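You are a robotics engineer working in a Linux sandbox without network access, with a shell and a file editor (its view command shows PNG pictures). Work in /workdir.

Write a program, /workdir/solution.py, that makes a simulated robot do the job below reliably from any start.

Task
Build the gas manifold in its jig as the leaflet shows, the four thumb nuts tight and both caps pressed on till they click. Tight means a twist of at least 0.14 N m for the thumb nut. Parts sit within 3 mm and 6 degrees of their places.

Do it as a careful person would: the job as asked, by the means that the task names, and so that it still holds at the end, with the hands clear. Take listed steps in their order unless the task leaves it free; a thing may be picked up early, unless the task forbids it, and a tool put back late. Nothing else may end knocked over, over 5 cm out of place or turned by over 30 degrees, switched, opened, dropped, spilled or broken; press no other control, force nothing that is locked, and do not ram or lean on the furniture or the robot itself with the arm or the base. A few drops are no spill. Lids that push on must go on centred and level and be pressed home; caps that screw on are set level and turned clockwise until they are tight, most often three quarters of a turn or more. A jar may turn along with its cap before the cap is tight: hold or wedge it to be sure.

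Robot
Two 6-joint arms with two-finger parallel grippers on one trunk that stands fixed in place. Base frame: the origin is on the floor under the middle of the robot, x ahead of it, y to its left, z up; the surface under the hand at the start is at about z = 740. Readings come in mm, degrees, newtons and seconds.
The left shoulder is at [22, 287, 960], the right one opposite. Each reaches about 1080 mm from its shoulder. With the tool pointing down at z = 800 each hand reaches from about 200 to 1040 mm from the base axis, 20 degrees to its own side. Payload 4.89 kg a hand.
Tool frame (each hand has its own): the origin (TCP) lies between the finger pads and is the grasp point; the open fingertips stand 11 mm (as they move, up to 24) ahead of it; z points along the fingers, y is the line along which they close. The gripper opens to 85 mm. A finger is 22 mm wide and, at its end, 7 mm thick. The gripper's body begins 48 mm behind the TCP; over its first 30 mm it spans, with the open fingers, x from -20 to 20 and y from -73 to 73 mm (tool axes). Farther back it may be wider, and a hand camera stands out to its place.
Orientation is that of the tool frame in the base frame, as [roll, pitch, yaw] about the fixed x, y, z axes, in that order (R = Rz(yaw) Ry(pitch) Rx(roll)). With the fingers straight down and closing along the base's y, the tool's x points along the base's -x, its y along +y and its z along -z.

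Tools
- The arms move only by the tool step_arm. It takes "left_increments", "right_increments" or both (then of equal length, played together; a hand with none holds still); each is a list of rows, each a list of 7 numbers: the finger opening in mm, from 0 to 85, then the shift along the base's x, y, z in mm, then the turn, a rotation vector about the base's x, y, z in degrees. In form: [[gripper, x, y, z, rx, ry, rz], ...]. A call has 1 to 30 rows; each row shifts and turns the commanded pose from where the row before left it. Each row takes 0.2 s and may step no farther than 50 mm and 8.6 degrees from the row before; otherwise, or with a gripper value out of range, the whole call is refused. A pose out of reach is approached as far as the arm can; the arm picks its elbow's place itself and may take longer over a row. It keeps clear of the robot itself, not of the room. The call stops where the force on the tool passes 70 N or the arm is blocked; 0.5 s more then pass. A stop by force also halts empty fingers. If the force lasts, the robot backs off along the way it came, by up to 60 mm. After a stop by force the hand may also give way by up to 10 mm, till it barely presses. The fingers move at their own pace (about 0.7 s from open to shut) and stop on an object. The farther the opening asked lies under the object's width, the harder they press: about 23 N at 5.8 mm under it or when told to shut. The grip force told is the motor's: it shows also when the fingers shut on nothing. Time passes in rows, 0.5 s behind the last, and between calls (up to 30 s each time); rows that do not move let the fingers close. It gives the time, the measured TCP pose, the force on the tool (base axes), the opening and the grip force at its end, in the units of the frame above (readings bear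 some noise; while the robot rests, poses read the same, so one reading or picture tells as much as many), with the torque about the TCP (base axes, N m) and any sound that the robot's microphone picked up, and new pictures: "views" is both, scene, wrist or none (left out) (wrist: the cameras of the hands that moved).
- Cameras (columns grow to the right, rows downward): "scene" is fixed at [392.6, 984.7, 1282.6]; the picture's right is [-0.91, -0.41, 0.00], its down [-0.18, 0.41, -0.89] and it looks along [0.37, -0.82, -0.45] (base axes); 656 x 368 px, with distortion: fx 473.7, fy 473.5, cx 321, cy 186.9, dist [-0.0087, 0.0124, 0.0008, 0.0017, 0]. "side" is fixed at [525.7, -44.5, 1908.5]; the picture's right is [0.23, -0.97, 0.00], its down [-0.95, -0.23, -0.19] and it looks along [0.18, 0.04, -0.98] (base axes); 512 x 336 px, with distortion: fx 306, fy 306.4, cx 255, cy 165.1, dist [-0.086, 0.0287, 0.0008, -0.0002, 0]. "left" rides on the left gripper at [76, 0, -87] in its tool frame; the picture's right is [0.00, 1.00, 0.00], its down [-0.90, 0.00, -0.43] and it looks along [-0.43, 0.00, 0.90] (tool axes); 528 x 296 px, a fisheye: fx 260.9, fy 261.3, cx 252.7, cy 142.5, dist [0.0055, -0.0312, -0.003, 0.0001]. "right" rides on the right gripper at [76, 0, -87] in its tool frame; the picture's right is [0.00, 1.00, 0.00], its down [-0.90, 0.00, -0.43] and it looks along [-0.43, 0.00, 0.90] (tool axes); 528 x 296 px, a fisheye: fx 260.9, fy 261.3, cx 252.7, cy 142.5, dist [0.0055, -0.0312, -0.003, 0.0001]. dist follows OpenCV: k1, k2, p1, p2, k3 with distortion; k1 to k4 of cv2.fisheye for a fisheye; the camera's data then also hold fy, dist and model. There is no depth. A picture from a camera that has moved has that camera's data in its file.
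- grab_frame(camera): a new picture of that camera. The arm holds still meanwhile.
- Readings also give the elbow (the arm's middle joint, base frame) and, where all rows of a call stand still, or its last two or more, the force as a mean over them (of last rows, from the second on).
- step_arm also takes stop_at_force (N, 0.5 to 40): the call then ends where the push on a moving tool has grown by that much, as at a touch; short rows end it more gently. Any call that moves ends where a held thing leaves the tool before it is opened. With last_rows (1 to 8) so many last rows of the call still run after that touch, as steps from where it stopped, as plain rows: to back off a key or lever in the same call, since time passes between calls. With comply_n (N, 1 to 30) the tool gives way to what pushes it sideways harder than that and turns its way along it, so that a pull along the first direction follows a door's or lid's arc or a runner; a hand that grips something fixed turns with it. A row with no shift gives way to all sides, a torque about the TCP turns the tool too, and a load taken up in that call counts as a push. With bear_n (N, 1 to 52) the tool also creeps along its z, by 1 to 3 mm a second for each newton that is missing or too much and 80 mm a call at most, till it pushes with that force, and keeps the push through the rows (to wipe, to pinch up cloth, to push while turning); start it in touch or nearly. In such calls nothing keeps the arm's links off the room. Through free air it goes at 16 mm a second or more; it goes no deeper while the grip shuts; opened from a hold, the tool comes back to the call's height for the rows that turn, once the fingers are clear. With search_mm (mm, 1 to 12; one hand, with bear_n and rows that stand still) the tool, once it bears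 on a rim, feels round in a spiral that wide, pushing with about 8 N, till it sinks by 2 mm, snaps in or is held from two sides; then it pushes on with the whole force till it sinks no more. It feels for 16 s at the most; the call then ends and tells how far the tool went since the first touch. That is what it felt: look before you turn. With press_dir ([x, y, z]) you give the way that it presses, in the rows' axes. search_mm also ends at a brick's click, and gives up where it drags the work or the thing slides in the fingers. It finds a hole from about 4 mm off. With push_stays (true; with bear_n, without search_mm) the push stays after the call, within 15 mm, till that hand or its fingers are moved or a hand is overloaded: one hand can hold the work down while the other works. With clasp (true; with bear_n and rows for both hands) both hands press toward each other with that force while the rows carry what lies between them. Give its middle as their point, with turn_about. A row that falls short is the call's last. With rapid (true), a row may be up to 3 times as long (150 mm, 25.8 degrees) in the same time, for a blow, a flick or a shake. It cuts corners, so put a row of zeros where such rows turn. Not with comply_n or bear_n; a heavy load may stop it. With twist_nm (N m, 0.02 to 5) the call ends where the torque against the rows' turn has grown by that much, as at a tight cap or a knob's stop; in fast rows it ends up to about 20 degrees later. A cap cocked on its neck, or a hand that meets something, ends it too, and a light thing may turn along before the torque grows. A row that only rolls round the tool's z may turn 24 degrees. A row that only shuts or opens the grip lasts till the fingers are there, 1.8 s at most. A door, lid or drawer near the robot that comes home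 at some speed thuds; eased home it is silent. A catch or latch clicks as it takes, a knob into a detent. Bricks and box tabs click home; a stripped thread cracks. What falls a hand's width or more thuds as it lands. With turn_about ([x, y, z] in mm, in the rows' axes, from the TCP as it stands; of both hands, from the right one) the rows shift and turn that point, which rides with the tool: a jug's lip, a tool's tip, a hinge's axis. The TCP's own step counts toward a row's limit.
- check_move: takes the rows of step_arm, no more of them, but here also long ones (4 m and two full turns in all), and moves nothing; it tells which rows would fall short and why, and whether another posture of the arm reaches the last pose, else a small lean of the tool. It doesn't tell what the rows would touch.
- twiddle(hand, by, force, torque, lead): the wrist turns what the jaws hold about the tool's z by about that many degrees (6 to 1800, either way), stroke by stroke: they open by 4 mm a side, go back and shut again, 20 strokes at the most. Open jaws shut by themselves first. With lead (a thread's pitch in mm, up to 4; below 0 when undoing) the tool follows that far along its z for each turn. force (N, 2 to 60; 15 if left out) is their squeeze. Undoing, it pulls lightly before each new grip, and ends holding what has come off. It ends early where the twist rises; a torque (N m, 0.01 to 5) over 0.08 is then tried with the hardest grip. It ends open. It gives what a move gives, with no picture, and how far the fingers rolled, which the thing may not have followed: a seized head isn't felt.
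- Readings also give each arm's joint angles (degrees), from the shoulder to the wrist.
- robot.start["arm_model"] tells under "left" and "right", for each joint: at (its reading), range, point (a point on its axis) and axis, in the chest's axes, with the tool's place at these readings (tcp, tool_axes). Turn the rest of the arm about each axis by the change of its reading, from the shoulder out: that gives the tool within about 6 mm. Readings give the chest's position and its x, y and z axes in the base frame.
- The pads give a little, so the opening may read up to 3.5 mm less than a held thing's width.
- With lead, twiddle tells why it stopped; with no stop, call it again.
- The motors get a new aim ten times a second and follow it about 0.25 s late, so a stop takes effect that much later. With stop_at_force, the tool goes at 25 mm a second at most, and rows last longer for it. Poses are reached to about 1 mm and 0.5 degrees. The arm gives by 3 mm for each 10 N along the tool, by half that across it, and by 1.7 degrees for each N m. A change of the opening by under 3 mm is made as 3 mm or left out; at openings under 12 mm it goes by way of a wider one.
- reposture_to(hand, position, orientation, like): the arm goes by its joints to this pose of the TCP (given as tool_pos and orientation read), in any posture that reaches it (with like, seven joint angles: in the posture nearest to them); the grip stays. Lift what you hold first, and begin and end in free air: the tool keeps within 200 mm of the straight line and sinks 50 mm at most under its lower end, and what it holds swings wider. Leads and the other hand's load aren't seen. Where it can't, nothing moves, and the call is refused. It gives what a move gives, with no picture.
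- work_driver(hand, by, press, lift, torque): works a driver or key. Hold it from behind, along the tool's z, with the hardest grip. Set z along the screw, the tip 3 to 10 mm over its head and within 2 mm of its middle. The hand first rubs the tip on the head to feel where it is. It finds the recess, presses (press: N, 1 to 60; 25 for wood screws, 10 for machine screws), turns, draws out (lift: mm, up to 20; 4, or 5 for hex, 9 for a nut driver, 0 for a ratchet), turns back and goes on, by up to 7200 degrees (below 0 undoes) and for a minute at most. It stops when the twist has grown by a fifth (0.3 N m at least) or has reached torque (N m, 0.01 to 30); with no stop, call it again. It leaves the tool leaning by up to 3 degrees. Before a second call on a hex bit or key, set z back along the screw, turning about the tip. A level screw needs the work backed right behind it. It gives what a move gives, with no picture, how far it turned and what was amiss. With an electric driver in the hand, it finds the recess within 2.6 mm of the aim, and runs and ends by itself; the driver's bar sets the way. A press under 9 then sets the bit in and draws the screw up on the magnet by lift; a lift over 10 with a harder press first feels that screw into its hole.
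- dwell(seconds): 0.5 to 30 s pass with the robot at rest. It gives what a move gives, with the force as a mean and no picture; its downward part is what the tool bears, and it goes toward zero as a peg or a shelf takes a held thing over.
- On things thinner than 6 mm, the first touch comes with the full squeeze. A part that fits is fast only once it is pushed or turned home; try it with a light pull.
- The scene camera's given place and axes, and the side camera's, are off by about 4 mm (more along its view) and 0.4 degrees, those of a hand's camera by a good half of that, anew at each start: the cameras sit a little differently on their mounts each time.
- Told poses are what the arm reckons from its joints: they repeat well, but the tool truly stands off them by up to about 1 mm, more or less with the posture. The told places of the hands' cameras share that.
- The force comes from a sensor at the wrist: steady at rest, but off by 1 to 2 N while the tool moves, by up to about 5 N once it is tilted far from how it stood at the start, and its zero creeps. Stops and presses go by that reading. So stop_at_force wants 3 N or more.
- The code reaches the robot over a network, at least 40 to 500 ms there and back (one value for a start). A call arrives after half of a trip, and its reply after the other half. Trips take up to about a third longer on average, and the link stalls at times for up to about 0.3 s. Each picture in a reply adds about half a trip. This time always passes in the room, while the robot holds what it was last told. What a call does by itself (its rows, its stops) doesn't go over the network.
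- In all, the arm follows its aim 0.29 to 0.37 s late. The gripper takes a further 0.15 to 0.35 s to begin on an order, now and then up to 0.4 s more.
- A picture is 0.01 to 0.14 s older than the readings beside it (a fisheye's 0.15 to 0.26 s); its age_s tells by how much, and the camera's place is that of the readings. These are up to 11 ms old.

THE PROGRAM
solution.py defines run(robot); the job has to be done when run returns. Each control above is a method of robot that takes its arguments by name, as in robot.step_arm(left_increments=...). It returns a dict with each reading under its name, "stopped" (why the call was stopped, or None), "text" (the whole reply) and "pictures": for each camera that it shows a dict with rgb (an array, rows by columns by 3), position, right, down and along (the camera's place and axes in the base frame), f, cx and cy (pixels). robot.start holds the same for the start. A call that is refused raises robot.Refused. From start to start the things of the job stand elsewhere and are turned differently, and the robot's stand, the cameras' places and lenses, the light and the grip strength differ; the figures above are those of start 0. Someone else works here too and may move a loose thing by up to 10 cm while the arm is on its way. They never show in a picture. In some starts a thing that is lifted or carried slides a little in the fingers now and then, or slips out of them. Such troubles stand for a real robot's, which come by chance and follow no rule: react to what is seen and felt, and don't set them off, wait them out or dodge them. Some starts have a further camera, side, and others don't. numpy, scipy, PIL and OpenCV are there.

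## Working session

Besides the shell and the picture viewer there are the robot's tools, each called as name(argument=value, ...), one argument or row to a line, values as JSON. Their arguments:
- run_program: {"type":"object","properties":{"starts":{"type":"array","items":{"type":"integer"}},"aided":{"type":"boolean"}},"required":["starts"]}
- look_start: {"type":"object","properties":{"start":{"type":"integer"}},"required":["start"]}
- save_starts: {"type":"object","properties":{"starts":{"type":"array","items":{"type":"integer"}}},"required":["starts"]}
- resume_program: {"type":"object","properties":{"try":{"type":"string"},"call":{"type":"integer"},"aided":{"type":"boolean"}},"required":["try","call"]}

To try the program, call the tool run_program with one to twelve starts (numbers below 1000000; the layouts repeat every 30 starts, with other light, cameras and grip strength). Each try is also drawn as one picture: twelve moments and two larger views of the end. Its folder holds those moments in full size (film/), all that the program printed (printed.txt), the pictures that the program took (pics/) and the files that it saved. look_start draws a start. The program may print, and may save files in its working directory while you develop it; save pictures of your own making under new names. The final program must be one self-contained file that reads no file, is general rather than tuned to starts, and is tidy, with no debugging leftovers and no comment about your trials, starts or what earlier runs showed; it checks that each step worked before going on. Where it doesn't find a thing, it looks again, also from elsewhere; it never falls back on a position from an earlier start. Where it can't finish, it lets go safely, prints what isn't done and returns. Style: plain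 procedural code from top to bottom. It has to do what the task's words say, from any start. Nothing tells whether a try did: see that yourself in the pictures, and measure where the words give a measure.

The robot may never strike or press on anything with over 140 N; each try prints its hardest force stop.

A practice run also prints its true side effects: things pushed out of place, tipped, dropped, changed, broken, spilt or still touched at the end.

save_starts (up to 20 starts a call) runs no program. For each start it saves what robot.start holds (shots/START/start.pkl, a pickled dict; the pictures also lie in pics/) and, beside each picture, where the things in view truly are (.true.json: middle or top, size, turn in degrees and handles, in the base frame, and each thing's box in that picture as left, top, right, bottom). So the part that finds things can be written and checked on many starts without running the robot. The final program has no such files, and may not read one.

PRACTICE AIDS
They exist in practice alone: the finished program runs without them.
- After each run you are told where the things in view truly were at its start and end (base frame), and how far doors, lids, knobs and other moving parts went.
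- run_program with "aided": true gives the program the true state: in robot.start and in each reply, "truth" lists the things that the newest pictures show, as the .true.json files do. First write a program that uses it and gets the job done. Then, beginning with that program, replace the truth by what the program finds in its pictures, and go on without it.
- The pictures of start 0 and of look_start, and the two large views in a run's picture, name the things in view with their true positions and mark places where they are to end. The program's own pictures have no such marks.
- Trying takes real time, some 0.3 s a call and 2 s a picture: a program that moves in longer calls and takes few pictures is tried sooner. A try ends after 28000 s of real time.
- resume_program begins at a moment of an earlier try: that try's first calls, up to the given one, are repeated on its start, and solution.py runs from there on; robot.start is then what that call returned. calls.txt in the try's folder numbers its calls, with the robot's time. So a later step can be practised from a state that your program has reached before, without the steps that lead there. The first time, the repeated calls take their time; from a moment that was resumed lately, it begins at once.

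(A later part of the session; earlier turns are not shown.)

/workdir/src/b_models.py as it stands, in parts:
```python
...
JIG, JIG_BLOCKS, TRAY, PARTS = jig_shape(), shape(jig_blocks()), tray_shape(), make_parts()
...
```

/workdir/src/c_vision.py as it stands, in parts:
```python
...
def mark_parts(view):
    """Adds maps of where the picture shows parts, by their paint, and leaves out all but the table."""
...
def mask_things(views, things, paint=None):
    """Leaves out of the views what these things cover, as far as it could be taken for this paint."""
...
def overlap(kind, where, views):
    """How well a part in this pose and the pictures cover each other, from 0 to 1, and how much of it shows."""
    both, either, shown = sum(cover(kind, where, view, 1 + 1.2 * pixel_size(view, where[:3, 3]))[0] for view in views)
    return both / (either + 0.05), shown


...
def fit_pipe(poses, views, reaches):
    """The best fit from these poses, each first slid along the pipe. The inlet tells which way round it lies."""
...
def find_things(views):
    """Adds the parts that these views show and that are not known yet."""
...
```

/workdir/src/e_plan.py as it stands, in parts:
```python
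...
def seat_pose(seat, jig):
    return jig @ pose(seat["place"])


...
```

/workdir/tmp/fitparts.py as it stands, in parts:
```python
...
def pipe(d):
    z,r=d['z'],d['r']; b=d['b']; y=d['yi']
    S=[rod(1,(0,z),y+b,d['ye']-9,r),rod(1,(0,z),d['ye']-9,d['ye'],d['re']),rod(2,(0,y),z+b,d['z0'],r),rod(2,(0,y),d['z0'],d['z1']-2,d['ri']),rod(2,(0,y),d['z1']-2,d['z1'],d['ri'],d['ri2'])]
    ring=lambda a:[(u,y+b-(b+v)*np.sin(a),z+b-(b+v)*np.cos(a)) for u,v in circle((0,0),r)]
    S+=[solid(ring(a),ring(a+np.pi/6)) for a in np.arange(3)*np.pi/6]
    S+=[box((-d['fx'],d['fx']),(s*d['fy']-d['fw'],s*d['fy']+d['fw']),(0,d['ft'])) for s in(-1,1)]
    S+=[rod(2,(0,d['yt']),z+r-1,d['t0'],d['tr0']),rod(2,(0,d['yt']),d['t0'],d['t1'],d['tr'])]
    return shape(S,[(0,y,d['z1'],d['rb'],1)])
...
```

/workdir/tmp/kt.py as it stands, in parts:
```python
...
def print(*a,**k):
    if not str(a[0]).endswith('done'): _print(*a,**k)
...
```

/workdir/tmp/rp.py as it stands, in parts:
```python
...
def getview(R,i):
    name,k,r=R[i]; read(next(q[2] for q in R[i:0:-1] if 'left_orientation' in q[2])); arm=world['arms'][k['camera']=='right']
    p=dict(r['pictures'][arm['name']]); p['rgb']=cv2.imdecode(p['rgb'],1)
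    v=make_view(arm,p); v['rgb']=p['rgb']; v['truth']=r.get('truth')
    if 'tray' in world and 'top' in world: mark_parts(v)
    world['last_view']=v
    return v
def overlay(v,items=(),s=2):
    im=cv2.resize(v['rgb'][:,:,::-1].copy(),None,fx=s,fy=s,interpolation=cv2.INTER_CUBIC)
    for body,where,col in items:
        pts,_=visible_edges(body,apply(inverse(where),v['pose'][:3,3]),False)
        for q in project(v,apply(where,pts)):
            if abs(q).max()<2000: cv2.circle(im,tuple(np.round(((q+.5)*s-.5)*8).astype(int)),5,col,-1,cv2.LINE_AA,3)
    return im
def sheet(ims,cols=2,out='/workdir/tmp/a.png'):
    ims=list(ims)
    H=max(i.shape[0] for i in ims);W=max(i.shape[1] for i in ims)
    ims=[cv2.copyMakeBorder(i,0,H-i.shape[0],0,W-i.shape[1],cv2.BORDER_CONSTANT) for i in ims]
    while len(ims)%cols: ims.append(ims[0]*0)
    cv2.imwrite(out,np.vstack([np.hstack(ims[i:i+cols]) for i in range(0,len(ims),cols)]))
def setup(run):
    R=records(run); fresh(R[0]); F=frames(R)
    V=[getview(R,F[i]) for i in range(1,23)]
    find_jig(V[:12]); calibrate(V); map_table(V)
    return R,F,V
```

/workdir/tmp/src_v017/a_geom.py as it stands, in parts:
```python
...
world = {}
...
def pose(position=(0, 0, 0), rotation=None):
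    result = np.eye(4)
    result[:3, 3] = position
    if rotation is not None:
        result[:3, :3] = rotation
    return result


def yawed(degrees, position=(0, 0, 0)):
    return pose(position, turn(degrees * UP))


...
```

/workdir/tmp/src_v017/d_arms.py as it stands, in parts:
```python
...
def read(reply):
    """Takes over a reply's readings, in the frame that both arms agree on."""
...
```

```bash
cd /workdir; grep -v "twiddle\|hover" runs/018_start1/log.txt | cut -c1-200 | sed -n 38,190p
```

```text
[314 c156 p40]   descend left -0.1 lateral [-0.3 -0.6]
[316 c157 p40]   grasp opening 13.9
[331 c164 p41]   descend left 0.6 lateral [-0.1  0.1]
[336 c168 p42]   seated True seal [855. 174. 780.] tilt 0 s0.87 true-est [-0.4  0.6  0. ] tilt 0
[336 c168 p42] ## seal at 112 mm: done
[336 c168 p42] plan direct 2.9 seal [ 864. -215.  764.] tilt 0 s0.83 true-est [ 0.  -0.1  0. ] tilt 0 | r [ 858. -217.  786.] tilt 16 cam 0.3 yaw 15 -> r [849.  98. 802.] tilt 16 cam 0.3 yaw 15
[343 c172 p44]   found seal [ 865. -215.  764.] tilt 0 s0.86 true-est [-1.1 -0.   0. ] tilt 0 shown 1.00
[343 c172 p44] plan direct 3.2 seal [ 865. -215.  764.] tilt 0 s0.86 true-est [-1.1 -0.   0. ] tilt 0 | r [ 862. -216.  787.] tilt 8 cam 0.1 yaw 15 -> r [853.  98. 803.] tilt 8 cam 0.1 yaw 30
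[358 c180 p44]   descend left 0.5 lateral [-0.4  0.4]
[360 c181 p44]   grasp opening 13.2
[373 c188 p45]   descend left 0.5 lateral [ 0.1 -0.5]
[379 c192 p46]   seated True seal [855.  99. 780.] tilt 0 s0.86 true-est [-1.4  0.6  0. ] tilt 0
[379 c192 p46] ## seal at 38 mm: done
[379 c192 p46] plan direct 2.4 seal [ 864. -334.  764.] tilt 0 s0.83 true-est [-0.4 -0.7  0.1] tilt 0 | r [ 861. -334.  786.] tilt 8 cam 0.1 yaw -15 -> r [852.  24. 803.] tilt 8 cam 0.1 yaw 15
[386 c196 p48]   found seal [ 865. -335.  764.] tilt 0 s0.86 true-est [-1.3  0.2  0. ] tilt 0 shown 1.00
[386 c196 p48] plan direct 1.4 seal [ 865. -335.  764.] tilt 0 s0.86 true-est [-1.3  0.2  0. ] tilt 0 | r [ 862. -334.  787.] tilt 8 cam 0.1 yaw -15 -> r [852.  24. 803.] tilt 8 cam 0.1 yaw 15
[399 c203 p48]   descend left 0.8 lateral [ 0.3 -0.1]
[401 c204 p48]   grasp opening 12.8
[421 c215 p49]   descend left 1.6 lateral [ 0.3 -0.6]
[426 c219 p50]   seated True seal [855.  24. 780.] tilt 0 s0.86 true-est [-0.3  0.6  0. ] tilt 0
[426 c219 p50] ## seal at -38 mm: done
[426 c219 p50] plan direct 2.0 seal [ 864. -254.  764.] tilt 0 s0.84 true-est [ 0.  -0.6  0. ] tilt 0 | r [ 864. -254.  787.] tilt 0 cam -0.0 yaw -0 -> r [855. -51. 803.] tilt 0 cam -0.0 yaw 15
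[432 c223 p52]   found seal [ 865. -255.  764.] tilt 0 s0.87 true-est [-1.3  0.4  0. ] tilt 0 shown 1.00
[432 c223 p52] plan direct 1.1 seal [ 865. -255.  764.] tilt 0 s0.87 true-est [-1.3  0.4  0. ] tilt 0 | r [ 865. -255.  787.] tilt 0 cam -0.0 yaw -0 -> r [855. -51. 803.] tilt 0 cam -0.0 yaw 15
[441 c227 p52]   descend left 0.4 lateral [ 0.6 -0.1]
[445 c229 p52] ## the fingers didn't get hold of the seal
[447 c230 p52] plan direct 1.3 seal [ 865. -255.  764.] tilt 0 s0.87 true-est [-1.3  0.4  0. ] tilt 0 | r [ 865. -255.  787.] tilt 0 cam -0.0 yaw -15 -> r [855. -51. 803.] tilt 0 cam -0.0 yaw 15
[452 c234 p54]   found seal [ 866. -255.  764.] tilt 0 s0.87 true-est [-0.8  0.3  0. ] tilt 0 shown 1.00
[452 c234 p54] plan direct 1.1 seal [ 866. -255.  764.] tilt 0 s0.87 true-est [-0.8  0.3  0. ] tilt 0 | r [ 866. -255.  787.] tilt 0 cam 0.0 yaw -15 -> r [855. -51. 803.] tilt 0 cam -0.0 yaw 15
[464 c241 p54]   descend left -1.4 lateral [ 0.1 -0.2]
[466 c242 p54]   grasp opening 13.7
[481 c251 p55]   descend left 8.7 lateral [ 0.3 -0.2]
[489 c252 p55]     step_arm stopped in row 4 (right hand): it sank and bears again, or is held from two {'the right tool went since the first touch': [1.6, 1.7, 0.4]}
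[495 c256 p56]   seated True seal [855. -51. 780.] tilt 0 s0.87 true-est [-0.3  1.6  0. ] tilt 0
[495 c256 p56] ## seal at -112 mm: done
[495 c256 p56] plan direct 4.2 pipe [972. 182. 773.] tilt 0 s0.71 true-est [-1.3  0.7 -0.2] tilt 0 | l [972. 185. 773.] tilt 12 cam -0.2 yaw 103 -> l [855.  47. 806.] tilt 12 cam -0.2 yaw -90
[512 c264 p59]   found pipe [964. 214. 773.] tilt 0 s0.65 true-est [  6.8 -31.5  -0.1] tilt 0 shown 0.56
[512 c264 p59] plan direct 3.2 pipe [964. 214. 773.] tilt 0 s0.65 true-est [  6.8 -31.5  -0.1] tilt 0 | l [964. 217. 773.] tilt 12 cam -0.2 yaw 103 -> l [855.  47. 806.] tilt 12 cam -0.2 yaw -90
[526 c271 p62]   found pipe [972. 182. 773.] tilt 0 s0.73 true-est [-0.7  0.5 -0. ] tilt 0 shown 0.64
[526 c271 p62] plan direct 3.7 pipe [972. 182. 773.] tilt 0 s0.73 true-est [-0.7  0.5 -0. ] tilt 0 | l [971. 185. 773.] tilt 12 cam -0.2 yaw 102 -> l [855.  47. 806.] tilt 12 cam -0.2 yaw -90
[538 c279 p65]   found pipe [965. 214. 773.] tilt 0 s0.64 true-est [  6.3 -31.3  -0.1] tilt 0 shown 0.55
[538 c279 p65] plan direct 3.3 pipe [965. 214. 773.] tilt 0 s0.64 true-est [  6.3 -31.3  -0.1] tilt 0 | l [964. 217. 773.] tilt 12 cam -0.2 yaw 102 -> l [855.  47. 806.] tilt 12 cam -0.2 yaw -90
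[552 c286 p68]   found pipe [972. 182. 773.] tilt 0 s0.72 true-est [-0.9  1.   0. ] tilt 0 shown 0.64
[552 c286 p68] plan direct 3.7 pipe [972. 182. 773.] tilt 0 s0.72 true-est [-0.9  1.   0. ] tilt 0 | l [971. 184. 773.] tilt 12 cam -0.2 yaw 102 -> l [855.  47. 806.] tilt 12 cam -0.2 yaw -90
[565 c294 p71]   found pipe [964. 214. 773.] tilt 0 s0.65 true-est [  6.9 -30.8  -0.1] tilt 0 shown 0.56
[565 c294 p71] plan direct 3.2 pipe [964. 214. 773.] tilt 0 s0.65 true-est [  6.9 -30.8  -0.1] tilt 0 | l [964. 216. 773.] tilt 12 cam -0.2 yaw 103 -> l [855.  47. 806.] tilt 12 cam -0.2 yaw -90
[581 c301 p74]   found pipe [972. 182. 773.] tilt 0 s0.71 true-est [-0.9  1.  -0. ] tilt 0 shown 0.64
[581 c301 p74] plan direct 3.7 pipe [972. 182. 773.] tilt 0 s0.71 true-est [-0.9  1.  -0. ] tilt 0 | l [971. 184. 773.] tilt 12 cam -0.2 yaw 102 -> l [855.  47. 806.] tilt 12 cam -0.2 yaw -90
[594 c309 p77]   found pipe [964. 214. 773.] tilt 0 s0.66 true-est [  6.9 -31.2  -0. ] tilt 0 shown 0.55
[594 c309 p77] plan direct 3.2 pipe [964. 214. 773.] tilt 0 s0.66 true-est [  6.9 -31.2  -0. ] tilt 0 | l [964. 217. 773.] tilt 12 cam -0.2 yaw 103 -> l [855.  47. 806.] tilt 12 cam -0.2 yaw -90
[607 c316 p80]   found pipe [972. 182. 773.] tilt 0 s0.72 true-est [-0.7  1.2 -0. ] tilt 0 shown 0.64
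[607 c316 p80] plan direct 3.7 pipe [972. 182. 773.] tilt 0 s0.72 true-est [-0.7  1.2 -0. ] tilt 0 | l [971. 184. 773.] tilt 12 cam -0.2 yaw 102 -> l [855.  47. 806.] tilt 12 cam -0.2 yaw -90
[620 c324 p83]   found pipe [964. 214. 773.] tilt 0 s0.65 true-est [  6.7 -31.2  -0.1] tilt 0 shown 0.55
[620 c324 p83] plan direct 3.2 pipe [964. 214. 773.] tilt 0 s0.65 true-est [  6.7 -31.2  -0.1] tilt 0 | l [964. 217. 773.] tilt 12 cam -0.2 yaw 103 -> l [855.  47. 806.] tilt 12 cam -0.2 yaw -90
[631 c331 p86]   found pipe [972. 182. 773.] tilt 0 s0.73 true-est [-0.5  0.9  0. ] tilt 0 shown 0.65
[631 c331 p86] plan direct 3.7 pipe [972. 182. 773.] tilt 0 s0.73 true-est [-0.5  0.9  0. ] tilt 0 | l [971. 184. 773.] tilt 12 cam -0.2 yaw 103 -> l [855.  47. 806.] tilt 12 cam -0.2 yaw -90
[644 c339 p89]   found pipe [965. 214. 773.] tilt 0 s0.64 true-est [  6.4 -30.6  -0.1] tilt 0 shown 0.56
[644 c339 p89] plan direct 3.2 pipe [965. 214. 773.] tilt 0 s0.64 true-est [  6.4 -30.6  -0.1] tilt 0 | l [964. 216. 773.] tilt 12 cam -0.2 yaw 102 -> l [855.  47. 806.] tilt 12 cam -0.2 yaw -90
[658 c346 p92]   found pipe [972. 182. 773.] tilt 0 s0.71 true-est [-0.8  1.  -0. ] tilt 0 shown 0.64
[658 c346 p92] plan direct 3.7 pipe [972. 182. 773.] tilt 0 s0.71 true-est [-0.8  1.  -0. ] tilt 0 | l [971. 184. 773.] tilt 12 cam -0.2 yaw 102 -> l [855.  47. 806.] tilt 12 cam -0.2 yaw -90
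[670 c354 p95]   found pipe [964. 213. 773.] tilt 0 s0.66 true-est [  6.5 -30.2  -0. ] tilt 0 shown 0.56
[670 c354 p95] plan direct 3.2 pipe [964. 213. 773.] tilt 0 s0.66 true-est [  6.5 -30.2  -0. ] tilt 0 | l [964. 215. 773.] tilt 12 cam -0.2 yaw 103 -> l [855.  47. 806.] tilt 12 cam -0.2 yaw -90
[684 c361 p98]   found pipe [972. 182. 773.] tilt 0 s0.72 true-est [-0.7  0.6 -0.1] tilt 0 shown 0.64
[684 c361 p98] plan direct 3.7 pipe [972. 182. 773.] tilt 0 s0.72 true-est [-0.7  0.6 -0.1] tilt 0 | l [971. 185. 773.] tilt 12 cam -0.2 yaw 102 -> l [855.  47. 806.] tilt 12 cam -0.2 yaw -90
[697 c369 p101]   found pipe [964. 215. 773.] tilt 0 s0.65 true-est [  6.6 -31.9  -0.1] tilt 0 shown 0.55
[697 c369 p101] plan direct 3.2 pipe [964. 215. 773.] tilt 0 s0.65 true-est [  6.6 -31.9  -0.1] tilt 0 | l [964. 217. 773.] tilt 12 cam -0.2 yaw 102 -> l [855.  47. 806.] tilt 12 cam -0.2 yaw -90
[710 c376 p104]   found pipe [972. 182. 773.] tilt 0 s0.72 true-est [-0.7  0.6  0. ] tilt 0 shown 0.64
[710 c376 p104] plan direct 3.7 pipe [972. 182. 773.] tilt 0 s0.72 true-est [-0.7  0.6  0. ] tilt 0 | l [971. 185. 773.] tilt 12 cam -0.2 yaw 103 -> l [855.  47. 806.] tilt 12 cam -0.2 yaw -90
[723 c384 p107]   found pipe [965. 209. 773.] tilt 0 s0.64 true-est [  5.5 -25.8  -0. ] tilt 0 shown 0.55
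[723 c384 p107] plan direct 3.2 pipe [965. 209. 773.] tilt 0 s0.64 true-est [  5.5 -25.8  -0. ] tilt 0 | l [965. 211. 773.] tilt 12 cam -0.2 yaw 103 -> l [855.  47. 806.] tilt 12 cam -0.2 yaw -90
[738 c392 p110]   found pipe [972. 182. 773.] tilt 0 s0.72 true-est [-0.8  0.5 -0. ] tilt 0 shown 0.59
[738 c392 p110] plan direct 3.6 pipe [972. 182. 773.] tilt 0 s0.72 true-est [-0.8  0.5 -0. ] tilt 0 | l [971. 185. 773.] tilt 12 cam -0.2 yaw 102 -> l [855.  47. 806.] tilt 12 cam -0.2 yaw -90
[751 c400 p113]   found pipe [964. 214. 773.] tilt 0 s0.66 true-est [  6.7 -31.4  -0. ] tilt 0 shown 0.56
[751 c400 p113] plan direct 3.2 pipe [964. 214. 773.] tilt 0 s0.66 true-est [  6.7 -31.4  -0. ] tilt 0 | l [964. 217. 773.] tilt 12 cam -0.2 yaw 103 -> l [855.  47. 806.] tilt 12 cam -0.2 yaw -90
[764 c407 p116]   found pipe [972. 183. 773.] tilt 0 s0.72 true-est [-0.6  0.5 -0. ] tilt 0 shown 0.63
[764 c407 p116] plan direct 3.7 pipe [972. 183. 773.] tilt 0 s0.72 true-est [-0.6  0.5 -0. ] tilt 0 | l [971. 185. 773.] tilt 12 cam -0.2 yaw 102 -> l [855.  47. 806.] tilt 12 cam -0.2 yaw -90
[777 c415 p119]   found pipe [964. 214. 773.] tilt 0 s0.65 true-est [  6.9 -31.3  -0. ] tilt 0 shown 0.56
[777 c415 p119] plan direct 3.2 pipe [964. 214. 773.] tilt 0 s0.65 true-est [  6.9 -31.3  -0. ] tilt 0 | l [964. 217. 773.] tilt 12 cam -0.2 yaw 103 -> l [855.  47. 806.] tilt 12 cam -0.2 yaw -90
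[791 c422 p122]   found pipe [972. 182. 773.] tilt 0 s0.72 true-est [-0.7  0.9 -0. ] tilt 0 shown 0.64
[791 c422 p122] plan direct 3.7 pipe [972. 182. 773.] tilt 0 s0.72 true-est [-0.7  0.9 -0. ] tilt 0 | l [971. 184. 773.] tilt 12 cam -0.2 yaw 102 -> l [855.  47. 806.] tilt 12 cam -0.2 yaw -90
[804 c430 p125]   found pipe [972. 179. 773.] tilt 0 s0.65 true-est [-1.5  4.2 -0. ] tilt 0 shown 0.53
[804 c430 p125] plan relay 19.4 pipe [972. 179. 773.] tilt 0 s0.65 true-est [-1.5  4.2 -0. ] tilt 0 | l [967. 177. 772.] tilt 20 cam 0.0 yaw 102 -> l [978. 130. 782.] tilt 15 cam -0.0 yaw -90
[817 c437 p125]   descend left -0.3 lateral [-0.  -0.3]
[819 c438 p125]   grasp opening 16.3
[841 c448 p125]   descend left -0.2 lateral [ 0.4 -0.2]
[844 c450 p125] plan direct 4.4 pipe [980. 129. 773.] tilt 0 s0.65 | l [977. 133. 773.] tilt 16 cam 0.2 yaw -91 -> l [853.  53. 806.] tilt 16 cam 0.2 yaw -91
[858 c459 p128] search pipe 0 [980. 142. 740.]
[914 c485 p140]   found pipe [991. 125. 773.] tilt 0 s0.69 true-est [-0.9  1.1 -0.1] tilt 0 shown 0.86
[914 c485 p140]   found test point cap [868. 514. 748.] tilt 0 s0.78 shown 1.00
[914 c485 p140]   found inlet cap [921. 510. 749.] tilt 0 s0.90 shown 1.00
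[914 c485 p140]   found saddle [ 834. -411.  751.] tilt 0 s0.87 true-est [-0.6 -0.5  0.7] tilt 0 shown 1.00
[914 c485 p140]   found nut [ 810. -252.  749.] tilt 78 s0.88 true-est [-0.6  0.   0. ] tilt 78 shown 1.00
[914 c485 p140]   found saddle [ 713. -216.  751.] tilt 0 s0.86 true-est [-0.9 -0.1  0.7] tilt 0 shown 1.00
[914 c485 p140]   found saddle [ 706. -140.  752.] tilt 0 s0.87 true-est [-0.6  0.1  0.5] tilt 0 shown 1.00
[914 c485 p140]   found nut [ 735. -313.  749.] tilt 78 s0.85 shown 1.00
[914 c485 p140]   found nut [ 988. -310.  749.] tilt 78 s0.83 true-est [-0.5  0.2  0. ] tilt 77 shown 1.00
[914 c485 p140]   found saddle [1043. -227.  752.] tilt 0 s0.86 true-est [0.1 0.3 0.5] tilt 0 shown 1.00
[914 c485 p140]   found nut [1029.  -87.  749.] tilt 78 s0.82 true-est [-1.2 -0.1 -0. ] tilt 78 shown 0.97
[914 c485 p140] things 19 True
[914 c485 p140] plan direct 5.2 pipe [991. 125. 773.] tilt 0 s0.69 true-est [-0.9  1.1 -0.1] tilt 0 | l [988. 129. 773.] tilt 16 cam 0.2 yaw -90 -> l [853.  53. 806.] tilt 16 cam 0.2 yaw -91
[937 c493 p143]   found pipe [990. 124. 773.] tilt 0 s0.75 true-est [-0.   2.3 -0.1] tilt 0 shown 0.94
[937 c493 p143] plan direct 4.3 pipe [990. 124. 773.] tilt 0 s0.75 true-est [-0.   2.3 -0.1] tilt 0 | l [987. 128. 773.] tilt 16 cam 0.2 yaw -91 -> l [853.  53. 806.] tilt 16 cam 0.2 yaw -91
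[952 c501 p143]   descend left -0.3 lateral [-0.2  0.2]
[954 c502 p143]   grasp opening 16.3
[968 c509 p144]   descend left 0.6 lateral [ 0.6 -0.4]
[984 c518 p145]   descend left 0.3 lateral [ 0.3 -0.3]
[1008 c531 p146]   descend left 0.5 lateral [0.4 0.2]
[1010 c532 p146] ## pipe at 0 mm: done
[1010 c532 p146] plan direct 2.2 saddle [ 706. -140.  752.] tilt 0 s0.87 true-est [-0.6  0.1  0.5] tilt 0 | l [ 706. -140.  779.] tilt 0 cam 0.0 yaw 54 -> l [855. 174. 817.] tilt 0 cam -0.0 yaw -0
[1024 c538 p148]   found saddle [ 705. -141.  752.] tilt 0 s0.90 true-est [-0.1  0.8  0.3] tilt 0 shown 1.00
[1024 c538 p148] plan direct 1.2 saddle [ 705. -141.  752.] tilt 0 s0.90 true-est [-0.1  0.8  0.3] tilt 0 | l [ 705. -141.  779.] tilt 0 cam -0.0 yaw 54 -> l [855. 174. 817.] tilt 0 cam -0.0 yaw -0
[1039 c546 p148]   descend left 0.2 lateral [0.5 0.6]
[1041 c547 p148]   grasp opening 18.0
[1060 c558 p149]   descend left 5.4 lateral [-0.1 -0.1]
[1071 c565 p150]   descend left -0.2 lateral [-0.4 -0. ]
[1073 c566 p150] ## saddle at 112 mm: done
[1073 c566 p150] plan direct 2.2 saddle [ 713. -216.  751.] tilt 0 s0.86 true-est [-0.9 -0.1  0.7] tilt 0 | l [ 709. -215.  779.] tilt 10 cam 0.2 yaw -16 -> l [852.  99. 817.] tilt 10 cam 0.2 yaw -0
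[1081 c571 p152]   found saddle [ 712. -217.  752.] tilt 0 s0.91 true-est [-0.3  0.5  0.4] tilt 0 shown 1.00
[1081 c571 p152] plan direct 1.2 saddle [ 712. -217.  752.] tilt 0 s0.91 true-est [-0.3  0.5  0.4] tilt 0 | l [ 709. -215.  779.] tilt 10 cam 0.2 yaw -16 -> l [852.  99. 817.] tilt 10 cam 0.2 yaw -0
[1092 c576 p152]   descend left -0.3 lateral [-0.1 -0.1]
[1095 c578 p152] ## the fingers didn't get hold of the saddle
[1097 c579 p152] plan direct 2.9 saddle [ 834. -411.  751.] tilt 0 s0.87 true-est [-0.6 -0.5  0.7] tilt 0 | r [ 828. -416.  778.] tilt 20 cam 0.3 yaw 46 -> r [848.  99. 816.] tilt 20 cam 0.3 yaw -0
[1110 c585 p154]   found saddle [ 833. -411.  752.] tilt 0 s0.90 true-est [-0.5 -0.5  0.5] tilt 0 shown 1.00
[1110 c585 p154]   found saddle [ 765. -283.  751.] tilt 0 s0.79 true-est [-1.2  0.5  0.6] tilt 0 shown 0.81
[1110 c585 p154] plan direct 1.9 saddle [ 833. -411.  752.] tilt 0 s0.90 true-est [-0.5 -0.5  0.5] tilt 0 | r [ 828. -416.  778.] tilt 20 cam 0.3 yaw 46 -> r [848.  99. 816.] tilt 20 cam 0.3 yaw -0
[1126 c593 p154]   descend left 0.1 lateral [-0.  -0.6]
[1127 c594 p154]   grasp opening 18.0
[1148 c605 p155]   descend left 7.0 lateral [0.4 0.4]
[1172 c616 p156]   descend left -0.1 lateral [0.2 0.1]
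[1173 c617 p156] ## saddle at 38 mm: done
[1173 c617 p156] plan direct 3.4 saddle [ 765. -283.  751.] tilt 0 s0.79 true-est [-1.2  0.5  0.6] tilt 0 | r [ 769. -284.  782.] tilt 10 cam -0.2 yaw -11 -> r [851.  24. 820.] tilt 10 cam -0.2 yaw 18
[1185 c623 p158]   found saddle [ 765. -283.  751.] tilt 0 s0.88 true-est [-0.7  0.3  0.5] tilt 0 shown 1.00
[1185 c623 p158] plan direct 2.5 saddle [ 765. -283.  751.] tilt 0 s0.88 true-est [-0.7  0.3  0.5] tilt 0 | r [ 769. -284.  782.] tilt 10 cam -0.2 yaw -13 -> r [851.  24. 820.] tilt 10 cam -0.2 yaw 18
[1194 c627 p158]   descend left 0.1 lateral [-0.4 -0.4]
[1196 c628 p158]   grasp opening 18.0
[1214 c635 p159]   descend left 3.1 lateral [ 0.  -0.5]
[1238 c645 p160]   descend left -0.1 lateral [-0.1 -0.1]
[1239 c646 p160] ## saddle at -38 mm: done
[1239 c646 p160] plan direct 4.3 saddle [1043. -227.  752.] tilt 0 s0.86 true-est [0.1 0.3 0.5] tilt 0 | r [1036. -230.  778.] tilt 20 cam 0.3 yaw 23 -> r [848. -51. 816.] tilt 20 cam 0.3 yaw -0
[1253 c652 p162]   found saddle [1044. -227.  751.] tilt 0 s0.89 true-est [-0.9 -0.2  0.6] tilt 0 shown 1.00
[1253 c652 p162] plan direct 3.4 saddle [1044. -227.  751.] tilt 0 s0.89 true-est [-0.9 -0.2  0.6] tilt 0 | r [1037. -230.  778.] tilt 20 cam 0.3 yaw 22 -> r [848. -51. 816.] tilt 20 cam 0.3 yaw -0
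[1268 c660 p162]   descend left 0.0 lateral [0.5 0.3]
[1270 c661 p162]   grasp opening 18.0
[1283 c668 p163]   descend left 6.0 lateral [0.2 0.2]
[1296 c676 p164]   descend left -0.2 lateral [0.1 0.1]
[1297 c677 p164] ## saddle at -112 mm: done
[1297 c677 p164] plan direct 3.5 nut [ 735. -313.  749.] tilt 78 s0.85 true-est [-0.8  0.7  0.2] tilt 77 | r [ 756. -301.  768.] tilt 36 cam -0.6 yaw 28 -> r [863. 168. 829.] tilt 42 cam 0.7 yaw 30
[1306 c682 p166]   found nut [ 735. -312.  749.] tilt 78 s0.88 true-est [-1.1  0.4 -0.1] tilt 77 shown 1.00
[1306 c682 p166] plan direct 2.5 nut [ 735. -312.  749.] tilt 78 s0.88 true-est [-1.1  0.4 -0.1] tilt 77 | r [ 756. -301.  768.] tilt 36 cam -0.6 yaw 28 -> r [863. 168. 829.] tilt 42 cam 0.7 yaw 30
[1315 c686 p166]   descend left -0.3 lateral [0.1 0. ]
[1317 c687 p166]   grasp opening 21.6
[1336 c698 p167]   descend left 7.7 lateral [-0.1  0.5]
[1340 c699 p167]     step_arm stopped in row 4 (right hand): it sank and bears again, or is held from two {'the right tool went since the first touch': [-1.2, -1.0, -7.2]}
```

```bash
cd /workdir/tmp; cat > t11.py <<'E'
exec(open('rp.py').read())
R,F,V=setup('018_start1')
for i in range(225,243): 
    n,k,r=R[i]; print(i,n,r.get('right_opening'),r.get('right_tool_pos'),r.get('right_grasp_force'),r.get('right_contact_force'),k.get('right_increments',[[0]])[0][0])
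for v in V: mark_parts(v)
find_things(V); pipe=[t for t in world['things'] if t['kind']=='pipe'][0]
world['things']=[t for t in world['things'] if t['kind'] not in('pipe','valve','seal')]
for s in world['seats'][:8]: world['things'].append({'kind':s['kind'],'pose':seat_pose(s,world['jig']),'seat':s})
ims=[]
for a in (57,60):
    W=[getview(R,F[a+k]) for k in range(3)]; mask_things(W,world['things'])
    t=fit_pipe([pipe['pose'],pipe['pose']@yawed(180)],W,(8,5,3,1.5)); print(t['score'],t['pose'][:3,3],pipe['pose'][:3,3])
    print([round(overlap('pipe',pipe['pose']@pose(y*Y),W)[0],2) for y in range(-36,37,6)])
    for v in W: ims+=[overlay(v,[(PARTS['pipe']['body'],t['pose'],(0,0,255)),(PARTS['pipe']['body'],pipe['pose'],(0,255,0))],1),cv2.merge([(v['black']*v['free']*200+40*v['known']).astype(np.uint8)]*3)]
sheet(ims,4)
E
python t11.py
```

```text
225 step_arm 23.6 [864.8, -255.1, 826.0] 0.1 [-1.0, 0.2, 0.7] 23.0
226 step_arm 23.6 [864.8, -254.9, 797.8] 0.0 [-1.3, 0.2, 0.8] 23.0
227 step_arm 23.6 [865.3, -254.9, 788.5] 0.1 [-1.0, 0.1, 1.1] 23.0
228 step_arm 0.0 [864.9, -256.0, 791.4] 30.0 [-1.6, -2.6, 6.7] 0.0
229 step_arm 22.8 [864.8, -255.8, 791.5] 0.0 [-0.7, 0.3, 0.4] 23.0
230 step_arm 22.8 [864.4, -254.9, 818.3] 0.0 [-0.9, 0.6, 0.3] 23.0
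231 step_arm 70.0 [850.7, -307.5, 873.1] 0.0 [-1.1, 0.6, 0.5] 70.0
232 grab_frame None None None None 0
233 step_arm 70.0 [865.3, -255.0, 825.9] 0.0 [-1.1, 0.1, 0.8] 70.0
234 grab_frame None None None None 0
235 step_arm 23.6 [865.2, -255.0, 826.0] 0.1 [-1.0, 0.0, 1.0] 23.0
236 step_arm 23.6 [865.2, -255.0, 826.0] 0.1 [-0.8, -0.1, 0.9] 23.0
237 step_arm 23.6 [865.1, -255.0, 798.2] 0.1 [-0.7, 0.9, 1.3] 23.0
238 step_arm 23.6 [865.1, -255.0, 798.2] 0.0 [-0.9, 0.6, 1.6] 23.0
239 step_arm 23.6 [864.8, -253.9, 798.2] 0.2 [-1.3, 0.6, 1.3] 23.0
240 step_arm 23.6 [865.2, -254.9, 798.3] 0.1 [-1.4, 0.6, 0.9] 23.0
241 step_arm 23.6 [865.3, -254.9, 786.7] 0.1 [-0.9, 0.0, 0.8] 23.0
242 step_arm 13.7 [865.3, -254.9, 786.9] 36.5 [-0.9, 0.3, 1.2] 0.0
0.647857666015625 [967.02 201.85 739.8 ] [975.07 169.64 739.92]
[np.float32(0.6), np.float32(0.61), np.float32(0.61), np.float32(0.64), np.float32(0.68), np.float32(0.74), np.float32(0.76), np.float32(0.71), np.float32(0.65), np.float32(0.61), np.float32(0.6), np.float32(0.59), np.float32(0.58)]
0.7278894782066345 [974.52 169.86 739.76] [975.07 169.64 739.92]
[np.float32(0.61), np.float32(0.62), np.float32(0.62), np.float32(0.63), np.float32(0.67), np.float32(0.73), np.float32(0.76), np.float32(0.72), np.float32(0.65), np.float32(0.6), np.float32(0.59), np.float32(0.58), np.float32(0.58)]
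```

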